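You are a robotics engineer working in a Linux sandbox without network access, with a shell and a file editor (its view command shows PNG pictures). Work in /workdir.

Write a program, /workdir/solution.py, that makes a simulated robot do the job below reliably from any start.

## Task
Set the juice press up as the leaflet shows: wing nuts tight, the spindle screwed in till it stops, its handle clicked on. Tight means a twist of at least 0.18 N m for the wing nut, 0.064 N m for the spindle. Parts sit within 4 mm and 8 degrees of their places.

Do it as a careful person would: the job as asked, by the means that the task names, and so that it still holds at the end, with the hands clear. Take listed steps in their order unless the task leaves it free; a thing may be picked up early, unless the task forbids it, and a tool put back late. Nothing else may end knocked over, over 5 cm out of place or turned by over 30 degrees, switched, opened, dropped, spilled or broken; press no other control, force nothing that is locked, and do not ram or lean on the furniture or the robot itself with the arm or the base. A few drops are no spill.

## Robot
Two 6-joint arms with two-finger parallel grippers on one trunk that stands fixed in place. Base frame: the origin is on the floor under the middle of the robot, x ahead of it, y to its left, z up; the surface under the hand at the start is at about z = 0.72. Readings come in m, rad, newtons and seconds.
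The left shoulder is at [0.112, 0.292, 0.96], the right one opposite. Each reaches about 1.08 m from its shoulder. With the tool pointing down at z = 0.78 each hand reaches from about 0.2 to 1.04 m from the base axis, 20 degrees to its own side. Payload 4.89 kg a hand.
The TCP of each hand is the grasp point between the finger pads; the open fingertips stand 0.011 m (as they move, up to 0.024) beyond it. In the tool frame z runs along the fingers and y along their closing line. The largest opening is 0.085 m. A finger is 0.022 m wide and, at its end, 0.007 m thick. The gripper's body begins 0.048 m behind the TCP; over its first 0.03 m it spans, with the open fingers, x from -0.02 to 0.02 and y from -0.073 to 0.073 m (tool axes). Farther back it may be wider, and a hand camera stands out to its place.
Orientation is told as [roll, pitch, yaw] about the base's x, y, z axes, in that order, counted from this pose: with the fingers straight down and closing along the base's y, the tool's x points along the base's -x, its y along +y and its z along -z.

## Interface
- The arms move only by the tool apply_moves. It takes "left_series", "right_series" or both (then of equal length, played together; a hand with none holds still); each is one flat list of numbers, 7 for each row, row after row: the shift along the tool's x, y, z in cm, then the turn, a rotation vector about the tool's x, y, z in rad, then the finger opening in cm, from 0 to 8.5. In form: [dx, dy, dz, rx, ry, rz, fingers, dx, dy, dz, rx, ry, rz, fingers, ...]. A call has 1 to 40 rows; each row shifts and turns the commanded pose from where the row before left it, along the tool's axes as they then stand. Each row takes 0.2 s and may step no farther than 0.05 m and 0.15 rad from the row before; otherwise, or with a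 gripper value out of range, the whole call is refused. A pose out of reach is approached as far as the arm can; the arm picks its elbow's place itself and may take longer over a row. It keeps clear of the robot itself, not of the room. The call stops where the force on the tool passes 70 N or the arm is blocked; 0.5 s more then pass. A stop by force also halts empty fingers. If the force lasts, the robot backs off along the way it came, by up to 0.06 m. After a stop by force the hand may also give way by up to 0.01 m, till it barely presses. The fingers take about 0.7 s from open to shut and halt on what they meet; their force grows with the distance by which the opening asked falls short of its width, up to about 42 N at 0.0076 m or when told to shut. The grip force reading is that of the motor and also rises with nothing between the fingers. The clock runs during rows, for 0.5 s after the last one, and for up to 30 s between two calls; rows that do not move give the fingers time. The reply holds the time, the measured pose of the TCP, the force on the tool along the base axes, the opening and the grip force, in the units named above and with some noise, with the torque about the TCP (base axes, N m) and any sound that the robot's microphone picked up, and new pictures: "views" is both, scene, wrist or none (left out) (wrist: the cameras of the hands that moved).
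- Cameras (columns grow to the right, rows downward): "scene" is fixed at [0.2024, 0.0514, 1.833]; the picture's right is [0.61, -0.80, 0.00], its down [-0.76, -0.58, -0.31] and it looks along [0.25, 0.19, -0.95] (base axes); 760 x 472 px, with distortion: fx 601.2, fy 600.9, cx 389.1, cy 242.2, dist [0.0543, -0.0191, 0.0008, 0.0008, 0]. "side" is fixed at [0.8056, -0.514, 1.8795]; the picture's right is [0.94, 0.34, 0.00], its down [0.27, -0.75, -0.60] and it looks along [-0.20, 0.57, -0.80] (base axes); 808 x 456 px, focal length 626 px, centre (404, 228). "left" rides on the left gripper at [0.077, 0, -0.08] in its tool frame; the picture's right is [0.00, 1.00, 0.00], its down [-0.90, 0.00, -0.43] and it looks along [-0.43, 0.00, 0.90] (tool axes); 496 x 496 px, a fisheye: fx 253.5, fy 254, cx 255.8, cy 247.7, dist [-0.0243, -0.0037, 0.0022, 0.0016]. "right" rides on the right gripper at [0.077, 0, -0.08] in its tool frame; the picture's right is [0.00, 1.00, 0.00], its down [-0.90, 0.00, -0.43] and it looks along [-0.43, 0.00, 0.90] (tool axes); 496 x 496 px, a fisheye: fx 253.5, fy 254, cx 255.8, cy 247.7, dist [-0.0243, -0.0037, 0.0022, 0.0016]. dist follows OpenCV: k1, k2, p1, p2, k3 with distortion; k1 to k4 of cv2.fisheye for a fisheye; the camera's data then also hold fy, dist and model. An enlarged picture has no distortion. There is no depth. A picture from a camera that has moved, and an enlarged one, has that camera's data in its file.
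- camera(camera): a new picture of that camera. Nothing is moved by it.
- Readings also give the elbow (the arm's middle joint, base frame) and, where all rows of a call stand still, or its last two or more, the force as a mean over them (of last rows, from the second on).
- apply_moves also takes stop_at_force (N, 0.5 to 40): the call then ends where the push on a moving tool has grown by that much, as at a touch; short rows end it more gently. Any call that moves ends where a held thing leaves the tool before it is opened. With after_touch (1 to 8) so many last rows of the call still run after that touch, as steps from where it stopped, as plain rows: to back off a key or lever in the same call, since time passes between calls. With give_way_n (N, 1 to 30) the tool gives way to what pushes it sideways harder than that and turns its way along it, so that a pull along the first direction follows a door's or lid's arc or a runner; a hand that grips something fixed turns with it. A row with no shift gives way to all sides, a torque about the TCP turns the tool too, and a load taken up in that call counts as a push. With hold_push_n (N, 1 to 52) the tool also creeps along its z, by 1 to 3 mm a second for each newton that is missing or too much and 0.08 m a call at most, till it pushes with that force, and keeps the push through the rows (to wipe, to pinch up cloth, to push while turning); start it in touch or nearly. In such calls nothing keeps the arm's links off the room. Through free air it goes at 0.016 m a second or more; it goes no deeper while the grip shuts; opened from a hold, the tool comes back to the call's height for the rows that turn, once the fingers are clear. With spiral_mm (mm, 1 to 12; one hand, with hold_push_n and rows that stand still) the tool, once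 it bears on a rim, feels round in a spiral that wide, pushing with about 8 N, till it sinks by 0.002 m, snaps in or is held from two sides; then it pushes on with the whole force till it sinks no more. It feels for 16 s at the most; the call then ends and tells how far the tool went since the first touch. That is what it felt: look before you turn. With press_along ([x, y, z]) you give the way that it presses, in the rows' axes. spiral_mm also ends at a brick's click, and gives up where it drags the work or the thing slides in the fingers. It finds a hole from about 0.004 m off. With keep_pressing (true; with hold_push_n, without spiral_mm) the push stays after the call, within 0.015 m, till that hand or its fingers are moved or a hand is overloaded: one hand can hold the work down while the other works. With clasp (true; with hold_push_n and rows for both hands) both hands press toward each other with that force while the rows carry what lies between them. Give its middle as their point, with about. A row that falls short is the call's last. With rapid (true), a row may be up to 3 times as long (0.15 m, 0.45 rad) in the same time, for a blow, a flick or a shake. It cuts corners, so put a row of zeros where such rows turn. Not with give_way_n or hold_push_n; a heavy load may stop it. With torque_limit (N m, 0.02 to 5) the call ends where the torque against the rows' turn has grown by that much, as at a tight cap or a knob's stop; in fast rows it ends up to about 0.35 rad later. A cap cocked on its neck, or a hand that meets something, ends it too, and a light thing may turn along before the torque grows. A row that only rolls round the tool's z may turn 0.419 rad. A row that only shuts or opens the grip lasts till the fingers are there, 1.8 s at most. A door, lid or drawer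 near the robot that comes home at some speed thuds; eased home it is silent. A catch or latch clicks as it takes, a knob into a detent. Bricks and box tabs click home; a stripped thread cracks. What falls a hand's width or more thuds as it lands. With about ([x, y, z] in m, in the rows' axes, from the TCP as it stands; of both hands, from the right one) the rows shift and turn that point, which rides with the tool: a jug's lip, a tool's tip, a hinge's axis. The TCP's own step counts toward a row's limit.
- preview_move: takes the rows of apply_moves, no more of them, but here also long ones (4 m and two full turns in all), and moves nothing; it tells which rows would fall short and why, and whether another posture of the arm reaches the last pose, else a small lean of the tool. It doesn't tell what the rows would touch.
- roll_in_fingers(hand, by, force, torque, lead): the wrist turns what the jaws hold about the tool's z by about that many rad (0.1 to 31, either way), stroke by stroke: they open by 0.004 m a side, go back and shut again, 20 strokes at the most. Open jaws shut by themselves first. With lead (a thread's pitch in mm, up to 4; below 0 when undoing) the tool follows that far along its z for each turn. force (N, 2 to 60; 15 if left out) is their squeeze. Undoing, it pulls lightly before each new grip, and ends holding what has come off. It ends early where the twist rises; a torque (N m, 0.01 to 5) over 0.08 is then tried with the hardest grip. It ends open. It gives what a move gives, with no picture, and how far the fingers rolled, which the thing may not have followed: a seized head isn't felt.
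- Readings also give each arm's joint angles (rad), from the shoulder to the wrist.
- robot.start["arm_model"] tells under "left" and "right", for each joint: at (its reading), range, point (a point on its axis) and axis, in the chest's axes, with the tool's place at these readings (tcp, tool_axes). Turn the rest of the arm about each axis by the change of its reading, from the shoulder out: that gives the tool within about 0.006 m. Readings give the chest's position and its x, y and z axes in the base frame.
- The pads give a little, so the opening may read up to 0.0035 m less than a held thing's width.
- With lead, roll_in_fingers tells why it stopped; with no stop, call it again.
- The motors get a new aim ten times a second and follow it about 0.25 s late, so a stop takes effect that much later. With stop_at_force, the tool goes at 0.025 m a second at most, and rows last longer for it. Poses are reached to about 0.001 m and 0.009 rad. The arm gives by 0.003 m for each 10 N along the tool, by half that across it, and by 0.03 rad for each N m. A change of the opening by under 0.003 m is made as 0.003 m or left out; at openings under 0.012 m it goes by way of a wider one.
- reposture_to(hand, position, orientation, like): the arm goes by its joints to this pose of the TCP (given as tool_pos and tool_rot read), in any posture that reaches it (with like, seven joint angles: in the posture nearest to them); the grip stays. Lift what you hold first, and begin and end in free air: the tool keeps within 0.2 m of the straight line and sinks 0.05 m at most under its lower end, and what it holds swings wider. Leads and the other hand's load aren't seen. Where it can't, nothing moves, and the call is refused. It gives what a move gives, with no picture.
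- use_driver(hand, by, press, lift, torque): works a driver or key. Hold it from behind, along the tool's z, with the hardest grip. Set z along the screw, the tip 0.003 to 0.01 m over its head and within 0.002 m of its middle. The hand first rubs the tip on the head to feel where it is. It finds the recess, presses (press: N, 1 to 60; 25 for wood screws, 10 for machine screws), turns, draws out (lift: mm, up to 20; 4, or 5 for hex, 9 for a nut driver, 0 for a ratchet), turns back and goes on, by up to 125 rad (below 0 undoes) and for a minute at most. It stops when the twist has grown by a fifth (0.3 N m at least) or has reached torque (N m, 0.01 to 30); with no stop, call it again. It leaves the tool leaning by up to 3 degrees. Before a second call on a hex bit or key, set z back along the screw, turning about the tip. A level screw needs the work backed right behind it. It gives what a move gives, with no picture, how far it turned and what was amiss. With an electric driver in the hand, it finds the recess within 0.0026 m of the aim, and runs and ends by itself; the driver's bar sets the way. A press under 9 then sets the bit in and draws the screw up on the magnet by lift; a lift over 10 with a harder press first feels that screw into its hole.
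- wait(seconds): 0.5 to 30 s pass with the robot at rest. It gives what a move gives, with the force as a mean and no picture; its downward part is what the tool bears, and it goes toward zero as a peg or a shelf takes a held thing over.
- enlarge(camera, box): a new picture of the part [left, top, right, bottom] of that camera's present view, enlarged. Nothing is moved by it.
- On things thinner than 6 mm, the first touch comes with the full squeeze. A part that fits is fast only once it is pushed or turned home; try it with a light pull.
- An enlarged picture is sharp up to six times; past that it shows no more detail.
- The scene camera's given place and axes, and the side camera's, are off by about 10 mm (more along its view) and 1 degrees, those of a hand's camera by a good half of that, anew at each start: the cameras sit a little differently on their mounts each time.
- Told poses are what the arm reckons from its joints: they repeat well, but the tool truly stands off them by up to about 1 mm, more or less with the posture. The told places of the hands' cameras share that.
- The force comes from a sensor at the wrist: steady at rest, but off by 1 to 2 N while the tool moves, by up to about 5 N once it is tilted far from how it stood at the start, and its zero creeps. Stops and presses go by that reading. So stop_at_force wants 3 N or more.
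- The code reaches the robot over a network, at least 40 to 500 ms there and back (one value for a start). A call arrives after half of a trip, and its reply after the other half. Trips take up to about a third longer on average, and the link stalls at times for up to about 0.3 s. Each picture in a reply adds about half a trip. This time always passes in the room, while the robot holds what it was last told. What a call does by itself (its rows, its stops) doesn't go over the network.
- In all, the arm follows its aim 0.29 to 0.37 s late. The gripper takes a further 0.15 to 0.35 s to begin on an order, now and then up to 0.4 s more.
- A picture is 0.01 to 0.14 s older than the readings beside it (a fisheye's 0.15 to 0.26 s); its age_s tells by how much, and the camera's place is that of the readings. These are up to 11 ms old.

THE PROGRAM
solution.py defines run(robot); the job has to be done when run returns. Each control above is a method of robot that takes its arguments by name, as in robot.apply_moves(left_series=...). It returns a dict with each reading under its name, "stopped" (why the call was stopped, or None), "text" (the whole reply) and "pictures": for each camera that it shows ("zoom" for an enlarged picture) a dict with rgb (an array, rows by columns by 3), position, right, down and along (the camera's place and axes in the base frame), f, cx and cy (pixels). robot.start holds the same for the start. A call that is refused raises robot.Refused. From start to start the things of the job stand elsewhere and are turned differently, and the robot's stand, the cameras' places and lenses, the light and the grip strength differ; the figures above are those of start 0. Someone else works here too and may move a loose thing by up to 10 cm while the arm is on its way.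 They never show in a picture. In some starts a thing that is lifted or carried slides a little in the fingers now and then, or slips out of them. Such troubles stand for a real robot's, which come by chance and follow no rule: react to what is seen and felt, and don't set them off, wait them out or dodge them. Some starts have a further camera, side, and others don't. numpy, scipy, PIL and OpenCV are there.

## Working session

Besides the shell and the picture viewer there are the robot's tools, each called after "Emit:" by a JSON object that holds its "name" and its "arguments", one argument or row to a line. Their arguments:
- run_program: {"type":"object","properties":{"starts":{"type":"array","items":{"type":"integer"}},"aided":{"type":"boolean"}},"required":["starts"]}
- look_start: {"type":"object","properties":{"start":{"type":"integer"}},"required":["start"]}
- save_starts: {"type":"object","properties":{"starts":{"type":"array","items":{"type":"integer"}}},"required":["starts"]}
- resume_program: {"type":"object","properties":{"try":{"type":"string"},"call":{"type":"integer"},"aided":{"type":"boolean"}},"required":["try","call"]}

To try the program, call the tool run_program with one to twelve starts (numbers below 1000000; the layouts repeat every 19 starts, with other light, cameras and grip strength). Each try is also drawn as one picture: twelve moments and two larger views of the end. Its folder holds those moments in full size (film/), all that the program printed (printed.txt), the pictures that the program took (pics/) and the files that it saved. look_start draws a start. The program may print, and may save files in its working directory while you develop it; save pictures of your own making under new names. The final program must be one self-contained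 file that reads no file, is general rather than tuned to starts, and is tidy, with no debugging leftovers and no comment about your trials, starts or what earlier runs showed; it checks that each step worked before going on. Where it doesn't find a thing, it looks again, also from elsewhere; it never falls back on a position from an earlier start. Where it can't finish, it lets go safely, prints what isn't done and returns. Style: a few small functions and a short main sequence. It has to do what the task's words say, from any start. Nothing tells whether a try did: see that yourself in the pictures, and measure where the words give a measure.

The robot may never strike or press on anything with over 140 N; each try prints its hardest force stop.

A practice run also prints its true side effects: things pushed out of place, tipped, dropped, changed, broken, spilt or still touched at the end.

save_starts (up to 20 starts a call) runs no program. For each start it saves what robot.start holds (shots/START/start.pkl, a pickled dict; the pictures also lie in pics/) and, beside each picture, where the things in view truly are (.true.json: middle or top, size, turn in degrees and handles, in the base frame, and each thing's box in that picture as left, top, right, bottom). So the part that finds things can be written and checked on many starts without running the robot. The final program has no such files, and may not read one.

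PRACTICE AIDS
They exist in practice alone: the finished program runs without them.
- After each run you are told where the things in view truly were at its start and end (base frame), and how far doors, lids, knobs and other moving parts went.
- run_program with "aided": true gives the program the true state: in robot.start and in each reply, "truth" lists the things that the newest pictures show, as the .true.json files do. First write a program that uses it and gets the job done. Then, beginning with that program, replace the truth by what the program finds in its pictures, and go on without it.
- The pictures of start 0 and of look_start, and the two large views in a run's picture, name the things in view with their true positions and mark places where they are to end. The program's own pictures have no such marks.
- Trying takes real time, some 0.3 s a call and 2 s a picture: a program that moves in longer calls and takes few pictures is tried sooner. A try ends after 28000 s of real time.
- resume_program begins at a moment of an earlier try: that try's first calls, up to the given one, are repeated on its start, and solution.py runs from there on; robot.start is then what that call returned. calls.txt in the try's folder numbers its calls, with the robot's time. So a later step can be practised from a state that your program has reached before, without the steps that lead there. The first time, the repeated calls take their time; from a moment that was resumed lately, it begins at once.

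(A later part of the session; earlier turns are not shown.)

```bash
cd /workdir && ls -la . src dev runs | head -100
```

```text
.:
total 104
drwxr-xr-x  8 agent agent  4096 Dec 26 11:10 .
drwxr-xr-x 22 root  root   4096 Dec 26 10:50 ..
-rw-r--r--  1 agent agent 25029 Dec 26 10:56 all_truth.txt
drwxr-xr-x  2 agent agent  4096 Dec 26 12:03 dev
drwxr-xr-x  2 agent agent  4096 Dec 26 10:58 pics
drwxr-xr-x 21 agent agent  4096 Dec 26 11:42 runs
drwxr-xr-x 21 agent agent  4096 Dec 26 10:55 shots
-rw-r--r--  1 agent agent 40245 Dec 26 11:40 solution.py
drwxr-xr-x  2 agent agent  4096 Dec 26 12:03 src
drwxr-xr-x  3 agent agent  4096 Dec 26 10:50 start0

dev:
total 204
drwxr-xr-x 2 agent agent 4096 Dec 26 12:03 .
drwxr-xr-x 8 agent agent 4096 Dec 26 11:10 ..
-rw-r--r-- 1 agent agent 2214 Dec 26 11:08 ba0.py
-rw-r--r-- 1 agent agent 2776 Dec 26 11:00 base.py
-rw-r--r-- 1 agent agent  272 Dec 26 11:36 build.py
-rw-r--r-- 1 agent agent 2430 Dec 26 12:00 close0.pkl
-rw-r--r-- 1 agent agent 2430 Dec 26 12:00 close1.pkl
-rw-r--r-- 1 agent agent 2430 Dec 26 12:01 close10.pkl
-rw-r--r-- 1 agent agent 2430 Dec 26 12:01 close11.pkl
-rw-r--r-- 1 agent agent 2430 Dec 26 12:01 close12.pkl
-rw-r--r-- 1 agent agent 2430 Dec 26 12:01 close13.pkl
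-rw-r--r-- 1 agent agent 2430 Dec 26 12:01 close2.pkl
-rw-r--r-- 1 agent agent 2271 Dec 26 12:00 close3.pkl
-rw-r--r-- 1 agent agent 2430 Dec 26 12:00 close4.pkl
-rw-r--r-- 1 agent agent 2430 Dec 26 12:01 close5.pkl
-rw-r--r-- 1 agent agent 2271 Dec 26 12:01 close6.pkl
-rw-r--r-- 1 agent agent 2430 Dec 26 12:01 close8.pkl
-rw-r--r-- 1 agent agent  931 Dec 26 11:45 closeups.py
-rw-r--r-- 1 agent agent 2374 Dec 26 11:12 dims.py
-rw-r--r-- 1 agent agent  956 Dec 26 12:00 evalclose.py
-rw-r--r-- 1 agent agent 1204 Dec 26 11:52 evalfind.py
-rw-r--r-- 1 agent agent 2504 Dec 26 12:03 evalplan.py
-rw-r--r-- 1 agent agent 1541 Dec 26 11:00 exp1.py
-rw-r--r-- 1 agent agent 1662 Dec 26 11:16 exp2.py
-rw-r--r-- 1 agent agent 1133 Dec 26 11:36 exp3.py
-rw-r--r-- 1 agent agent 2237 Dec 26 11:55 found0.pkl
-rw-r--r-- 1 agent agent 2396 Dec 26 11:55 found1.pkl
-rw-r--r-- 1 agent agent 2396 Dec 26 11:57 found10.pkl
-rw-r--r-- 1 agent agent 2396 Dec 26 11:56 found11.pkl
-rw-r--r-- 1 agent agent 2396 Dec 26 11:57 found12.pkl
-rw-r--r-- 1 agent agent 2396 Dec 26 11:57 found13.pkl
-rw-r--r-- 1 agent agent 2396 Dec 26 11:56 found2.pkl
-rw-r--r-- 1 agent agent 2237 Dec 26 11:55 found3.pkl
-rw-r--r-- 1 agent agent 2078 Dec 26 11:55 found4.pkl
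-rw-r--r-- 1 agent agent 2396 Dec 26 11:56 found5.pkl
-rw-r--r-- 1 agent agent 2237 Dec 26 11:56 found6.pkl
-rw-r--r-- 1 agent agent 2396 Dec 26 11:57 found8.pkl
-rw-r--r-- 1 agent agent 1357 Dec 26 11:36 hooks.py
-rw-r--r-- 1 agent agent  278 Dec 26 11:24 lens9.pkl
-rw-r--r-- 1 agent agent 1696 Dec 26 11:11 meas0.py
-rw-r--r-- 1 agent agent 4644 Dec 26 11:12 meas1.py
-rw-r--r-- 1 agent agent 1767 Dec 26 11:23 meas2.py
-rw-r--r-- 1 agent agent 4512 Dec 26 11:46 meas3.py
-rw-r--r-- 1 agent agent  454 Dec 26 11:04 mont.py
-rw-r--r-- 1 agent agent 1326 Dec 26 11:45 replay.py
-rw-r--r-- 1 agent agent 1227 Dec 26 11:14 room.py
-rw-r--r-- 1 agent agent  714 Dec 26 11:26 room2.py
-rw-r--r-- 1 agent agent 1865 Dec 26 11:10 tri.py
-rw-r--r-- 1 agent agent 1619 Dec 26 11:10 view.py

runs:
total 84
drwxr-xr-x 21 agent agent 4096 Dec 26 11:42 .
drwxr-xr-x  8 agent agent 4096 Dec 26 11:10 ..
drwxr-xr-x  4 agent agent 4096 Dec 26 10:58 002_start6
drwxr-xr-x  4 agent agent 4096 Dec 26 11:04 003_start0
drwxr-xr-x  4 agent agent 4096 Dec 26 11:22 004_start9
drwxr-xr-x  4 agent agent 4096 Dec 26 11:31 005_start0
drwxr-xr-x  4 agent agent 4096 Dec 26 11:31 005_start1
drwxr-xr-x  4 agent agent 4096 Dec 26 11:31 005_start2
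drwxr-xr-x  4 agent agent 4096 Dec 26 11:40 006_start7
drwxr-xr-x  4 agent agent 4096 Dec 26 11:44 007_start0
drwxr-xr-x  4 agent agent 4096 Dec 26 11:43 007_start1
drwxr-xr-x  4 agent agent 4096 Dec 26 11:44 007_start10
drwxr-xr-x  4 agent agent 4096 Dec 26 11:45 007_start11
drwxr-xr-x  4 agent agent 4096 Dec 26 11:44 007_start12
drwxr-xr-x  4 agent agent 4096 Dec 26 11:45 007_start13
drwxr-xr-x  4 agent agent 4096 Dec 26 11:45 007_start2
drwxr-xr-x  4 agent agent 4096 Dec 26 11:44 007_start3
drwxr-xr-x  4 agent agent 4096 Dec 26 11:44 007_start4
drwxr-xr-x  4 agent agent 4096 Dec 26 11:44 007_start5
drwxr-xr-x  4 agent agent 4096 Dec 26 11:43 007_start6
drwxr-xr-x  4 agent agent 4096 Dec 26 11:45 007_start8

src:
total 76
drwxr-xr-x 2 agent agent 4096 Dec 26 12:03 .
drwxr-xr-x 8 agent agent 4096 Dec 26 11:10 ..
-rw-r--r-- 1 agent agent  579 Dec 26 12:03 00_head.py
-rw-r--r-- 1 agent agent 7163 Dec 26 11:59 10_geom.py
-rw-r--r-- 1 agent agent 5819 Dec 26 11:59 20_models.py
-rw-r--r-- 1 agent agent 8129 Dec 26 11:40 30_view.py
-rw-r--r-- 1 agent agent 4611 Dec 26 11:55 40_find.py
-rw-r--r-- 1 agent agent 5526 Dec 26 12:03 50_hand.py
```

```bash
cd /workdir && cat src/00_head.py src/10_geom.py src/20_models.py
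```

```text
"""Sets the juice press up as its leaflet shows.

Every part is a small model of convex solids. The hand cameras are calibrated on the
press frame; parts are found by colour and placed by fitting their edges; grips are chosen
by checking the hand and arm against all that is known to stand around.
"""
import collections
import functools
import itertools

import cv2
import numpy as np
from scipy.spatial import ConvexHull
from scipy.spatial.transform import Rotation

MM = 0.001
FAR = 15 * MM
X, Y, Z = np.eye(3)


class Trouble(Exception):
    """A step did not work out."""


# ---------------------------------------------------------------- poses and solids

def pose(at=(0, 0, 0), turn=(0, 0, 0)):
    """4x4 pose from a place and a rotation vector."""
    T = np.eye(4)
    T[:3, :3] = cv2.Rodrigues(np.array(turn, float))[0]
    T[:3, 3] = at
    return T


def spin(axis, degrees):
    return pose(turn=axis * np.radians(degrees))


def inv(T):
    return np.linalg.inv(T)


def put(T, points):
    return points @ T[:3, :3].T + T[:3, 3]


def unit(v):
    return v / (np.linalg.norm(v, axis=-1, keepdims=True) + 1e-12)


def turn_of(T):
    return Rotation.from_matrix(T[:3, :3]).as_rotvec()


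def apart(A, B):
    """Distance and angle between two poses."""
    return np.linalg.norm(A[:3, 3] - B[:3, 3]), np.linalg.norm(turn_of(inv(A) @ B))


def lean(T):
    """Angle of a pose's z from the vertical, in degrees."""
    return np.degrees(np.arccos(np.clip(T[2, 2], -1, 1)))


def level(T):
    """The pose stood upright, by the least turn."""
    return pose(T[:3, 3], unit(np.cross(T[:3, 2], Z)) * np.radians(lean(T))) @ pose(turn=turn_of(T))


def lathe(*rings, at=(0, 0, 0), axis=Z):
    """Corners of a turned body from (radius, height) pairs, in mm."""
    n = 48 if max(r for r, _ in rings) > 18 else 24
    a = np.arange(n) * 2 * np.pi / n
    rim = np.c_[np.cos(a), np.sin(a)] / np.cos(np.pi / n) ** 0.7
    points = np.vstack([np.c_[r * rim, np.full(n, z)] for r, z in rings])
    return np.roll(points, np.argmax(axis) + 1, axis=1) + at


def block(xs, ys, zs, T=np.eye(4)):
    """Corners of a box from its spans, in mm."""
    return put(T, np.array(list(itertools.product(xs, ys, zs)), float))


class Solid:
    """A convex body, perhaps with bores along z, as bounding planes and edge samples."""

    def __init__(self, corners, colour=None, bores=(), drawn=True):
        self.corners, self.colour = corners * MM, colour
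        self.half = np.ptp(self.corners, axis=0) / 2
        self.middle = self.corners.min(0) + self.half
        self.radius = np.linalg.norm(self.corners - self.middle, axis=1).max()
        self.planes, self.edges = self.outline(self.corners, drawn)
        self.bores, self.bore_corners = [], [bore * MM for bore in bores]
        for bore in self.bore_corners:
            planes, edges = self.outline(bore)
            self.bores.append(planes[abs(planes[:, 2]) < 0.9])
            edges = edges[edges[:, 12] > 0]
            edges[:, 6:12] = np.tile(Z, 2) * np.sign(edges[:, 8:9] + edges[:, 11:12])
            self.edges = np.vstack([self.edges, edges])

    @staticmethod
    def outline(corners, drawn=True):
        """Planes, and rows of (point, tangent, two face normals, is a crease, length)."""
        hull, rows = ConvexHull(corners), []
        for i, j in ((i, j) for i, js in enumerate(hull.neighbors) for j in js if j > i and drawn):
            m, n = hull.equations[[i, j], :3]
            if m @ n < 0.9999:
                a, b = corners[np.intersect1d(hull.simplices[i], hull.simplices[j])]
                length = np.linalg.norm(b - a)
                count = int(np.clip(np.ceil(np.sqrt(length / MM) * 1.5 - 2), 1, 20))
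                rows += [np.r_[a + (b - a) * (k + 0.5) / count, unit(b - a), m, n, m @ n < 0.85,
                               length / count] for k in range(count)]
        return np.unique(hull.equations.round(7), axis=0), np.reshape(rows, (-1, 14))

    def hides(self, points, eye):
        """Which points this body hides from the eye."""
        def span(planes):
            height = planes[:, :3] @ eye + planes[:, 3]
            slope = (points - eye) @ planes[:, :3].T
            t = -height / np.where(abs(slope) < 1e-12, 1e-12, slope)
            return (np.where(slope < 0, t, 0).max(1).clip(0),
                    np.where(slope >= 0, t, 1).min(1).clip(None, 1))
        enter, leave = span(self.planes)
        hidden = (leave - enter) * np.linalg.norm(points - eye, axis=1) > 0.6 * MM
        for bore in self.bores:
            first, last = span(bore)
            hidden &= (first > enter + 0.002) | (last < leave - 0.002)
        return hidden

    def distance(self, points):
        """Distance of points from the body; negative inside."""
        d = (points @ self.planes[:, :3].T + self.planes[:, 3]).max(1)
        for bore in self.bores:
            d = np.maximum(d, -(points @ bore[:, :3].T + bore[:, 3]).max(1))
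        return d


class Model:
    """A rigid thing made of solids.

    colour is the one to search it by, fold its symmetry about its z (0 if round), and rests are
    the turns in which it may lie.
    """

    def __init__(self, name, *solids, colour=None, fold=0, rests=()):
        self.name, self.solids, self.colour, self.fold = name, solids, colour, fold
        self.rests = [np.eye(4), *rests]
        self.edges = np.vstack([s.edges for s in solids])
        self.owner = np.concatenate([np.full(len(s.edges), i) for i, s in enumerate(solids)])
        self.corners = np.vstack([s.corners for s in solids])
        self.middle = Z * (self.corners[:, 2].min() + self.corners[:, 2].max()) / 2
        self.radius = np.linalg.norm(self.corners - self.middle, axis=1).max()
        skin = np.vstack([self.corners, self.edges[:, :3]])
        self.skin = skin[np.unique(np.round(skin / (4 * MM)), axis=0, return_index=True)[1]]

    def hides(self, T, points, eye):
        back = inv(T)
        points, eye = put(back, points), put(back, eye)
        way, hidden = unit(points - eye), np.zeros(len(points), bool)
        for s in self.solids:
            off = s.middle - eye
            near = ~hidden & (off @ off - (way @ off) ** 2 < s.radius ** 2)
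            if near.any():
                hidden[near] = s.hides(points[near], eye)
        return hidden

    def distance(self, T, points):
        points = put(inv(T), points)
        return np.min([s.distance(points) for s in self.solids], axis=0)

    def gaps(self, T, points):
        """For each solid, its distance from the nearest of the points, up to FAR."""
        points = put(inv(T), points)
        near = [points[(abs(points - s.middle) < s.half + FAR).all(1)] for s in self.solids]
        return [min(s.distance(p).min(), FAR) if len(p) else FAR for s, p in zip(self.solids, near)]

    def seen_edges(self, T, eye, others=()):
        """Indices of the edge samples that show from the eye, and which of them are outline."""
        sight = put(inv(T), eye) - self.edges[:, :3]
        a, b = ((sight * self.edges[:, k:k + 3]).sum(1) > 0 for k in (6, 9))
        shown = np.flatnonzero((a != b) | (self.edges[:, 12] > 0) & a & b)
        for model, at in [(self, T), *others]:
            shown = shown[~model.hides(at, put(T, self.edges[shown, :3]), eye)]
        return shown, (a != b)[shown]


def gaps(model, T, things):
    """Distances, up to FAR, between a model and each solid of the things."""
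    skin, middle, found = put(T, model.skin), put(T, model.middle), [FAR]
    for other, at in things:
        if np.linalg.norm(put(at, other.middle) - middle) < other.radius + model.radius + FAR:
            found += [*other.gaps(at, skin), min(model.gaps(T, put(at, other.skin)))]
    return np.array(found)


# ---------------------------------------------------------------- the kit and the bench (mm, z up)

def hole(radius, low, high, x=0, y=0):
    return lathe((radius, low), (radius, high), at=(x, y, 0))


def wing(side):
    outline = [(6.8, 3.5), (13.8, 5.2), (18.8, 14.1), (16.9, 20.9), (11.2, 20.9), (6.8, 12)]
    return Solid(np.array([(side * x, y, z) for x, z in outline for y in (-1.7, 1.7)]), 'brass')


def easel(ys):
    return Solid(np.array([(x, y, z) for x, z in [(150, 0), (150, 18), (335, 250), (380, 250), (380, 0)] for y in ys]))


ON_SIDE = spin(X, 90)
POST_Y, POST_TOP, STUD_TOP, BASE_TOP, PEDESTAL_TOP, RING_X = 78.1, 196, 230, 12, 62, -91.4
FRAME = Model(
    'press frame',
    Solid(block((-119, 65), (-99, 99), (0, BASE_TOP)), 'green'),
    Solid(lathe((47.3, 12), (47.3, 56.5)), 'green'),
    Solid(lathe((63, 56.5), (63, PEDESTAL_TOP)), 'green'),
    Solid(lathe((26, 12), (26, 16), at=(RING_X, 0, 0)), 'green', [hole(22.2, 12, 16, RING_X)]),
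    *[Solid(lathe((4.6, 12), (4.6, 14), at=(x, y, 0))) for x in (-106.5, 52.2) for y in (-85.2, 85.2)],
    *[Solid(lathe((2, 62), (2, 70.8), at=(-59.3, y, 0))) for y in (-8.5, 8.5)],
    *[Solid(block((55.1, 62.1), (-6, 6), (62, 70.6), spin(Z, a)), 'green') for a in (45, 135, 225, 315)],
    *[Solid(lathe(*rings, at=(0, y, 0)), colour) for y in (-POST_Y, POST_Y) for colour, *rings in (
        ('green', (13.1, 12), (13.1, 27.3)), (None, (7.9, 27.3), (7.9, POST_TOP)),
        (None, (3.85, POST_TOP), (3.85, STUD_TOP - 1.3), (3.2, STUD_TOP - 0.3)))],
    colour='green', fold=1)
# The frame is bolted down, so the bench, its walls, the leaflets and the other kit are given from it.
BENCH = Model(
    'bench',
    Solid(block((-430, 400), (-1200, 400), (-50, 0))),
    Solid(block((-1500, 500), (378, 600), (-700, 900))),
    Solid(block((378, 600), (-1500, 600), (-700, 900))),
    easel((-232, 232)), easel((-1000, -440)),
    Solid(block((-158, 155), (-590, -371), (0, 13))),
    Solid(block((-153, 135), (-590, -381), (0, 70))),
    Solid(block((-200, 155), (-1100, -600), (0, 260))))
BOARD = Model(
    'parts board',
    Solid(block((-152.4, 152.4), (-99.8, 99.8), (0, 8)), 'wood'),
    Solid(block((-126.6, -118.8), (-29, 84), (8, 17)), 'wood'),
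    *[Solid(block((97.3, 148), (y - 5, y + 5), (8, 18)), 'wood') for y in (-50, 50)],
    Solid(lathe((13, 8), (13, 40.5), at=(-32.8, -64.8, 0)), 'wood', [hole(7.6, 8, 40.5, -32.8, -64.8)]),
    colour='wood', fold=1)
BEAKER = Model(
    'beaker', Solid(lathe((19.5, 0), (22, 4), (22, 41), (20.8, 42)), 'orange', [hole(19, 3, 42)]),
    Solid(lathe((19.4, 0), (19.4, 3)), 'orange', drawn=False), colour='orange', rests=[ON_SIDE])
SPOUT = Model('spout', Solid(lathe((5.2, -81.5), (5.2, -54), at=(0, 0, 8.8), axis=X)))
PAN = Model(
    'pan',
    Solid(lathe((54.6, 0), (54.6, 21.5)), None, [hole(50.6, 3, 21.5)]),
    Solid(lathe((54.7, 21.5), (54.7, 23.9)), 'blue', [hole(50.6, 21.5, 23.9)]),
    Solid(lathe((50.6, 0), (50.6, 3)), drawn=False),
    Solid(lathe((7.7, 3), (7.7, 7.5), (6.4, 9))), *SPOUT.solids, colour='blue', fold=1)
DISC = Model('drain disc', Solid(lathe((30, 0), (30, 10.2)), 'black', [hole(10.2, 0, 10.2)]), colour='black')
BASKET = Model(
    'basket',
    Solid(lathe((43.6, 0), (43.6, 74.4)), None, [hole(41.05, 0, 74.4)], drawn=False),
    Solid(lathe((43.7, 0), (43.7, 0.3))), Solid(lathe((41, 0), (41, 58.7)), 'red', drawn=False), colour='red')
PLATE = Model('pressing plate', Solid(lathe((40, 0), (40, 8)), 'wood'),
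              Solid(lathe((12.1, 8), (12.1, 30.3), (11, 31.5)), 'wood'), colour='wood')
BEAM = Model(
    'cross beam',
    Solid(block((-92.2, 92.2), (-14, 14), (0, 16)), 'green', [hole(4.7, 0, 16, x) for x in (-POST_Y, POST_Y)]),
    Solid(lathe((13, 16), (13, 26.2)), 'brass', [hole(8, 16, 26.2)]), colour='green', fold=2)
WASHER = Model('washer', Solid(lathe((12.05, 0), (12.05, 3.2)), 'grey', [hole(4.5, 0, 3.2)]), colour='grey')
NUT = Model('wing nut', Solid(lathe((8.4, 0), (8.4, 12)), 'brass', [hole(4.6, 0, 12)]), wing(1), wing(-1),
            colour='brass', fold=2, rests=[ON_SIDE])
SPINDLE = Model(
    'spindle',
    Solid(lathe((3, 0), (5.9, 3), (5.9, 86))),
    Solid(lathe((14, 86), (14, 99.6)), 'black'),
    Solid(lathe((5, 99.6), (5, 112.5), (4, 113.5))), colour='black')
HANDLE = Model(
    'handle',
    Solid(lathe((13, 0), (13, 16.2), (11.1, 18.4)), 'red'),
    Solid(lathe((4.75, -42), (4.75, 42), at=(0, 0, 10), axis=X), 'red'),
    *[Solid(lathe((4.75, s * 40.2), (7.7, s * 43.2), (7.7, s * 49.2), (4.5, s * 52.2), at=(0, 0, 10), axis=X), 'red')
      for s in (-1, 1)], colour='red', fold=2)


def fingertip(gap):
    """How far the fingertips stand beyond the TCP at an opening (both in mm)."""
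    return np.interp(gap, [0, 20, 40, 60, 72, 85], [23.7, 23.9, 22.3, 18.5, 15.2, 10.7])


@functools.cache
def jaws(gap):
    """The palm, the fingers and their links at an opening (mm), in the tool frame."""
    tip, y = fingertip(gap), gap / 2
    links = [(13, y, tip - 38), (13, y + 15, tip - 38), (14, y + 33, tip - 46), (20, y, tip - 56),
             (20, 64 + y / 4, -73 - y / 2), (20, 0, -95), (20, 45, -103)]
    finger = [block((-11, 11), (y, y + 7.5), (tip - 38, tip)), block((-9, 9), (y, y + 14), (tip - 38, tip - 7)),
              np.array([(side * a, b, c) for a, b, c in links for side in (-1, 1)])]
    return Model('jaws', *[Solid(f * [1, side, 1]) for f in finger for side in (-1, 1)], PALM)


PALM = Solid(np.vstack([block((-20, 20), (-22, 22), (-103, -48)), block((-36, 36), (-22, 22), (-103, -62))]))
HAND_BODY = [Solid(lathe((39, -200), (39, -100))), Solid(block((35, 100), (-16, 16), (-128, -82))),
             Solid(block((-58, -30), (-20, 20), (-130, -84)))]


@functools.cache
def gripper(gap):
    """The whole hand with its camera."""
    return Model('hand', *jaws(gap).solids, *HAND_BODY)
```

```bash
cd /workdir && cat src/30_view.py src/40_find.py src/50_hand.py
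```

```text
# ---------------------------------------------------------------- pictures and fitting

# hue range (degrees), least saturation, most saturation, most brightness against the table's
COLOURS = {'red': (-22, 10, 0.48, 1, 9), 'orange': (9, 30, 0.68, 1, 9), 'brass': (30, 62, 0.70, 1, 9),
           'wood': (20, 46, 0.36, 0.70, 9), 'green': (95, 180, 0.22, 1, 9), 'blue': (200, 260, 0.28, 1, 9),
           'black': (-180, 360, 0, 0.45, 0.55), 'grey': (-180, 360, 0, 0.25, 9)}


class Lens:
    """What is learnt about one camera: its error on the mount and the table's colour in it."""

    def __init__(self, picture):
        self.error = np.eye(4)
        rgb = picture['rgb'].reshape(-1, 3).astype(np.float32) + 1
        grey = rgb[(rgb.min(1) > 50) & (rgb.min(1) > 0.7 * rgb.max(1))]
        self.table = np.median(grey, axis=0)


class View:
    """One picture and the place it was taken from."""

    def __init__(self, picture, lens, cover=()):
        self.data, self.rgb, self.lens, self.cover = picture, picture['rgb'], lens, list(cover)
        self.told = pose(picture['position'], Rotation.from_matrix(
            np.array([picture['right'], picture['down'], picture['along']]).T).as_rotvec())
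        self.size, self.maps = self.rgb.shape[1::-1], {}

    @property
    def eye(self):
        return put(self.told, self.lens.error[:3, 3])

    def project(self, points):
        """Pixel positions of points in the base frame."""
        d, (x, y, z) = self.data, put(inv(self.told @ self.lens.error), points).T
        k, r = d.get('dist', np.zeros(5)), np.hypot(x, y) + 1e-12
        if d.get('model') == 'fisheye':
            t = np.arctan2(r, z)
            gain = t * np.polyval([k[3], k[2], k[1], k[0], 1], t * t) / r
        else:
            z = np.maximum(z, 0.01)
            gain = np.polyval([k[4], k[1], k[0], 1], np.minimum(r / z, 1) ** 2) / z
        return np.stack([x * gain * d['f'] + d['cx'], y * gain * d.get('fy', d['f']) + d['cy']], -1) - 0.5

    def shows(self, pixels, margin=2):
        return np.all((pixels > margin) & (pixels < np.subtract(self.size, margin + 1)), axis=-1)

    def colour(self, name):
        """Map from 0 to 1 of where the picture has this colour."""
        if name not in self.maps:
            rgb = cv2.GaussianBlur(self.rgb.astype(np.float32), (0, 0), 0.8) / self.lens.table
            hue, sat, value = cv2.split(cv2.cvtColor(rgb, cv2.COLOR_RGB2HSV))
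            low, high, pale, deep, bright = COLOURS[name]
            hue = (hue - (low + high) / 2 + 180) % 360 - 180
            slack = np.minimum.reduce([((high - low) / 2 - abs(hue)) / 6, (bright - value) / 0.2,
                                       (sat - pale) / 0.1 + (pale == 0), (deep - sat) / 0.1 + (deep == 1)])
            self.maps[name] = np.clip(slack + 0.5, 0, 1)
        return self.maps[name]

    def tones(self, octave):
        """The picture with even noise in light and dark, blurred for a search step of 2**octave."""
        if octave not in self.maps:
            tones = np.sqrt(self.rgb.astype(np.float32) / self.lens.table + 0.02)
            tones = 1.8 * tones - 0.8 * tones.mean(2, keepdims=True)
            self.maps[octave] = cv2.GaussianBlur(tones, (0, 0), 0.7 * 2 ** octave)
        return self.maps[octave]


def sample(image, pixels):
    return cv2.remap(image, pixels.astype(np.float32), None, cv2.INTER_LINEAR,
                     borderMode=cv2.BORDER_REPLICATE)


class Trace:
    """A model's visible edge samples in one view, and the picture's edges across each of them."""

    def __init__(self, model, T, view, reach, others):
        index, outline = model.seen_edges(T, view.eye, [*others, *view.cover])
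        pixels = view.project(put(T, model.edges[index, :3]))
        keep = view.shows(pixels, 4)
        self.view, self.edges, self.pixels = view, model.edges[index[keep]], pixels[keep]
        if not keep.any():
            return
        points, outline, owner = put(T, self.edges[:, :3]), outline[keep], model.owner[index[keep]]
        along = view.project(points + self.edges[:, 3:6] @ T[:3, :3].T * MM) - self.pixels
        scale = view.data['f'] / np.linalg.norm(points - view.eye, axis=1).mean()
        self.weight = np.sqrt(np.linalg.norm(along, axis=1) * self.edges[:, 13] / MM).clip(0, 5)
        self.weight *= np.where(outline, 1, 0.6)
        along = unit(along)
        across = along[:, ::-1] * [1, -1]
        out = view.project(points + (self.edges[:, 6:9] + self.edges[:, 9:12]) @ T[:3, :3].T * MM)
        self.across = across * np.where(((out - self.pixels) * across).sum(1) < 0, -1, 1)[:, None]
        self.spread = max(reach * scale, 0.9)
        octave = int(np.clip(np.round(np.log2(self.spread / 4)), 0, 3))
        steps = np.arange(-14, 15) * 2.0 ** octave
        line = self.pixels[:, None] + self.across[:, None] * steps[:, None]
        left, mid, right = (sample(view.tones(octave), line + along[:, None] * s * 1.5 * 2 ** octave)
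                            for s in (-1, 0, 1))
        rise = np.linalg.norm(np.gradient(left + mid + right, axis=1), axis=2) / 3
        rise = np.maximum(rise - np.linalg.norm(right - left, axis=2) / 3, 0)
        before, here, after = rise[:, :-2], rise[:, 1:-1], rise[:, 2:]
        shift = np.clip((after - before) / (2 * (2 * here - before - after) + 1e-9), -0.5, 0.5)
        self.offsets = steps[1:-1] + shift * 2 ** octave
        self.strength = ((here >= before) & (here > after)) * here ** 2 / (here ** 2 + 0.03 ** 2)
        for i, solid in enumerate(model.solids):
            rows = outline & (owner == i)
            if solid.colour in COLOURS and rows.any():
                inside = sample(view.colour(solid.colour), line[rows, 1:-1] - self.across[rows, None] * 2.5 * 2 ** octave)
                self.strength[rows] *= 0.25 + 0.75 * inside

    def shifts(self, T):
        return ((self.view.project(put(T, self.edges[:, :3])) - self.pixels) * self.across).sum(1)

    def match(self, T):
        """For each sample: how far the best edge lies from it, and how well that edge supports it."""
        gaps = self.offsets - self.shifts(T)[:, None]
        support = self.strength * np.exp(-0.5 * (gaps / self.spread) ** 2)
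        best = np.arange(len(gaps)), support.argmax(1)
        return gaps[best], support[best]


def nudge(model, T, step):
    """T shifted and turned, along the base axes, about the model's middle."""
    middle = put(T, model.middle)
    return pose(middle + step[:3], step[3:]) @ pose(-middle) @ T


def fit(model, T, views, freedom, reaches, others=(), lens=None):
    """Moves a model onto its edges in the views; returns the pose and a score from 0 to 1.

    freedom is how far the pose may be off (3 shifts, 3 turns) and reaches are the search widths,
    coarse to fine. If a lens is given, its mounting error is solved for as well.
    """
    spread = np.r_[freedom, [8 * MM] * 3 + [0.015] * 3 if lens else []] + 1e-7
    state, score = np.r_[np.zeros(6), np.r_[lens.error[:3, 3], turn_of(lens.error)] if lens else []], 0

    def placed(state):
        if lens:
            lens.error = pose(state[6:9], state[9:])
        return nudge(model, T, state[:6])

    for reach in reaches:
        traces = [Trace(model, placed(state), view, reach, others) for view in views]
        traces = [t for t in traces if len(t.edges)]
        if sum(len(t.edges) for t in traces) < 12:
            return placed(state), 0
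        slopes = np.array([np.concatenate([t.shifts(at) / t.spread for at in [placed(state + step)] for t in traces])
                           for step in np.eye(len(state)) * 1e-5]).T / 1e-5
        for _ in range(4):
            at = placed(state)
            gaps, support = np.hstack([np.divide(t.match(at), [[t.spread], [1]]) for t in traces])
            weight = np.concatenate([t.weight for t in traces])
            pull = slopes.T * support * weight / 4
            state = state + np.linalg.solve(pull @ slopes + np.diag(spread ** -2.0),
                                            pull @ gaps - state / spread ** 2)
        score = support @ weight / weight.sum()
    return placed(state), score


# ---------------------------------------------------------------- searching by colour

def outline_mask(size, pixels):
    mask = np.zeros(size[::-1], np.uint8)
    hull = cv2.convexHull(np.round(np.clip(pixels, -3000, 3000) * 8).astype(np.int32))
    return cv2.fillConvexPoly(mask, hull, 1, shift=3) > 0


def free_pixels(view, things, colour):
    """1 where neither the hand nor a known thing of this colour shows in the view."""
    taken = np.zeros(view.size[::-1], np.uint8)
    solids = [(s, T) for model, T in things for s in model.solids if s.colour == colour]
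    for solid, T in solids + [(s, T) for model, T in view.cover for s in model.solids]:
        corners = put(T, solid.corners)
        if ((corners - view.eye) @ view.told[:3, 2]).min() > 0.01:
            taken |= outline_mask(view.size, view.project(corners))
    return 1 - cv2.dilate(taken, np.ones((3, 3), np.uint8)).astype(np.float32)


class Grid:
    """A level square raster over the table."""

    def __init__(self, middle, half, step):
        line = np.arange(-int(half / step), int(half / step) + 1) * step
        self.xy = np.stack(np.meshgrid(middle[0] + line, middle[1] + line), -1)

    def spread(self, function, z):
        """A smooth function of points, over the raster at height z."""
        sparse = np.c_[cv2.resize(self.xy, (64, 64)).reshape(-1, 2), np.full(64 * 64, z)]
        return cv2.resize(function(sparse).reshape(64, 64, -1), self.xy.shape[:2])

    def gather(self, layers, z):
        """Weighted mean of (view, map, weight) layers, laid on the plane at height z."""
        total, count = 0.035, 0.1
        for view, image, weight in layers:
            pixels = self.spread(view.project, z)
            weight = sample(weight, pixels) * view.shows(pixels)
            total, count = total + sample(image, pixels) * weight, count + weight
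        return (total / count).astype(np.float32)


def template(model, T, step):
    """The model's colour as seen from above: +1 in all on it, -0.7 in all round it; its height."""
    half = int((model.radius + 8 * MM) / step)
    size, middle = (2 * half + 1,) * 2, put(T, model.middle)[:2]
    own, height = np.zeros(size, bool), np.zeros(size)
    for solid in sorted(model.solids, key=lambda s: put(T, s.corners)[:, 2].max()):
        mask = outline_mask(size, (put(T, solid.corners)[:, :2] - middle) / step + half)
        for bore in solid.bore_corners if abs(T[2, 2]) > 0.9 else ():
            mask &= ~outline_mask(size, (put(T, bore)[:, :2] - middle) / step + half)
        own[mask] = solid.colour == model.colour
        height[mask] = (put(T, solid.corners)[:, 2].max() * 2 + put(T, solid.middle)[2]) / 3
    band = np.ones((2 * int(np.ceil(5 * MM / step)) + 1,) * 2, np.uint8)
    ring = (cv2.dilate(own.astype(np.uint8), band) > 0) & ~own
    return (own / own.sum() - 0.7 * ring / ring.sum()).astype(np.float32), np.median(height[own])


def resting(model, rest, floor):
    """The pose in which the model lies in this turn with its middle over the origin."""
    x, y, _ = put(rest, model.middle)
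    return pose((-x, -y, floor - put(rest, model.corners)[:, 2].min())) @ rest


def candidates(model, rest, views, middle, half, floors, known=(), room=None):
    """Poses in which the model's outline from above matches its colour in the views, best first.

    room, if given, tells for points how far they are from where nothing can lie.
    """
    step = np.clip(model.radius / 18, 1.4 * MM, 4 * MM)
    grid, poses = Grid(middle, half + model.radius, step), []
    layers = [(v, v.colour(model.colour), free_pixels(v, known, model.colour)) for v in views]
    best, which = np.full(grid.xy.shape[:2], -1.0), np.zeros(grid.xy.shape[:2], int)
    sweep = 360 if abs(rest[2, 2]) < 0.99 else 360 // model.fold if model.fold and model is not PAN else 1
    for floor in floors:
        T = resting(model, rest, floor)
        image = grid.gather(layers, template(model, T, step)[1])
        for turn in range(0, sweep, 12):
            match = cv2.filter2D(image, -1, template(model, spin(Z, turn) @ T, step)[0]) - 0.5 * (floor - floors[0])
            which[match > best], best = len(poses), np.maximum(best, match)
            poses.append(spin(Z, turn) @ T)
    if room:
        best[grid.spread(room, floors[0] + 12 * MM) < 0] = -1
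    least = max(0.6 * best.max(), 0.15)
    for _ in range(4):
        i = np.unravel_index(best.argmax(), best.shape)
        if best[i] >= least:
            yield pose((*grid.xy[i], 0)) @ poses[which[i]]
        best[np.linalg.norm(grid.xy - grid.xy[i], axis=2) < min(model.radius * 1.5, 0.06)] = -1


# ---------------------------------------------------------------- the left arm and its hand

DOWN = spin(Y, 180)
ARM_BASE, ARM_REACH, ROLL_RANGE = np.array([0.06, 0.42, 0.96]), 0.805, 2.95
CAMERA, SIGHT = np.array([0.077, 0, -0.08]), np.array([-0.4305, 0, 0.9026])


def posture(T):
    """For a tool pose: the wrist's three joints, out to the forearm's end, and the wrist's roll."""
    wrist = T[:3, 3] - 0.242 * T[:3, 2]
    x, y, _ = wrist - ARM_BASE
    heading = np.arctan2(y, x) + np.arcsin(min(0.134 / np.hypot(x, y), 1))
    left = np.array([-np.sin(heading), np.cos(heading), 0])
    out = unit(np.cross(T[:3, 2], left))
    joints = wrist + np.array([0 * out, -0.1 * out, -0.1 * out + 0.127 * left])
    return joints, np.arctan2(out @ T[:3, 1], -out @ T[:3, 0])


def forearm(T):
    """Points in the wrist's joints and along the forearm."""
    joints = posture(T)[0]
    way, length = unit(joints[2] - ARM_BASE), np.linalg.norm(joints[2] - ARM_BASE)
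    along = min((0.425 ** 2 + length ** 2 - 0.392 ** 2) / (2 * length), 0.425)
    elbow = ARM_BASE + along * way + np.sqrt(0.425 ** 2 - along ** 2) * unit(Z - way[2] * way)
    return np.vstack([joints[0], np.linspace(joints[1], joints[2], 3), np.linspace(joints[2], elbow, 7)])


def overreach(T):
    return np.linalg.norm(posture(T)[0][2] - ARM_BASE) - ARM_REACH


def reachable(T):
    joints, roll = posture(T)
    return overreach(T) < 0 and abs(roll) < ROLL_RANGE and min(joints[0, 0], T[0, 3]) > 0.26


def within_reach(T):
    """The pose, drawn level toward the shoulder as far as the arm needs."""
    for _ in range(6):
        T = pose(unit((ARM_BASE - T[:3, 3]) * [1, 1, 0]) * max(overreach(T) + 0.02, 0)) @ T
    return T


def gaze(yaw, slant):
    """The turn of the tool in which its camera looks toward yaw, this far off the vertical."""
    return spin(Z, yaw) @ spin(Y, 25.5 - slant) @ DOWN


def rolled(T, roll):
    return T @ pose(turn=Z * (roll - posture(T)[1]))


def raised(T, height):
    return pose(Z * height) @ T


def leg(A, B, step=0.045):
    """Poses, a row apart, on the straight way from A to B that keeps the wrist's roll in range."""
    swing = np.cross(A[:3, 2], B[:3, 2])
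    swing = unit(swing) * np.arctan2(np.linalg.norm(swing), A[:3, 2] @ B[:3, 2])
    first, last = posture(A)[1], posture(B)[1]
    count = max(int(np.ceil(max(apart(A, B)[0] / step, apart(A, B)[1] / 0.14))), 1)
    while True:
        path = [rolled(pose(A[:3, 3] + s * (B[:3, 3] - A[:3, 3]), swing * s) @ pose(turn=turn_of(A)),
                       first + s * (last - first)) for s in np.linspace(0, 1, count + 1)]
        if max(apart(*pair)[1] for pair in itertools.pairwise(path)) < 0.145:
            return path[1:]
        count += 1 + count // 8


def tool_pose(reply, hand='left'):
    turn = Rotation.from_euler('xyz', reply[f'{hand}_tool_rot']).as_rotvec()
    return pose(reply[f'{hand}_tool_pos'], turn) @ DOWN


def series(path, opening):
    """The rows of apply_moves that lead along a path; the opening is in mm."""
    steps = [inv(A) @ B for A, B in itertools.pairwise(path)]
    return [float(v) for step in steps for v in (*step[:3, 3] * 100, *turn_of(step), opening / 10)]


class Hand:
    """The left hand: T is where it is, aim where it was sent, gap its opening in mm."""

    def __init__(self, robot):
        self.robot, self.picture = robot, robot.start['pictures']['left']
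        self.lens, self.opening = Lens(self.picture), 85
        self.note(robot.start)
        self.mount = inv(self.T) @ View(self.picture, self.lens).told

    def note(self, reply):
        self.reply, self.gap = reply, reply['left_finger_gap'] / MM
        self.aim = self.T = tool_pose(reply)
        self.force = np.array(reply['left_force'])
        return reply['stopped'] if 'stopped' in reply else None

    def play(self, path, **options):
        """Runs through poses a row apart; tells why it was stopped, if it was."""
        path = [self.aim, *path]
        for i in range(0, len(path) - 1, 40):
            stopped = self.note(self.robot.apply_moves(left_series=series(path[i:i + 41], self.opening), **options))
            if stopped or 'hold_push_n' in options:
                return stopped
            self.aim = path[i:i + 41][-1]

    def move(self, *poses, step=0.045, rest=3, **options):
        """Goes straight from pose to pose, and rests for some rows."""
        path = [self.aim]
        for T in poses:
            path += leg(path[-1], T, step)
        stopped = self.play(path[1:] + path[-1:] * rest, **options)
        if rest and not stopped:
            self.aim = pose(self.T[:3, 3], turn_of(self.aim @ pose(turn=0.3 * turn_of(inv(self.aim) @ self.T))))
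        return stopped

    def fingers(self, opening):
        self.opening = float(np.clip(opening, 0, 85))
        self.play([self.aim] * 2)

    def look(self, point, radius):
        """A picture of what lies within a radius round a point."""
        eye = View(self.picture, self.lens)
        eye.told = self.T @ self.mount
        half = max(int(eye.data['f'] * np.arctan2(radius, np.linalg.norm(point - eye.eye))), 36)
        if half > 160:
            picture = self.robot.camera(camera='left')['pictures']['left']
        else:
            u, v = np.clip(eye.project(point), half, np.subtract(eye.size, half)).astype(int).tolist()
            picture = self.robot.enlarge(camera='left', box=[u - half, v - half, u + half, v + half])['pictures']['zoom']
        return View(picture, self.lens, [(jaws(round(self.gap)), self.T)])
```

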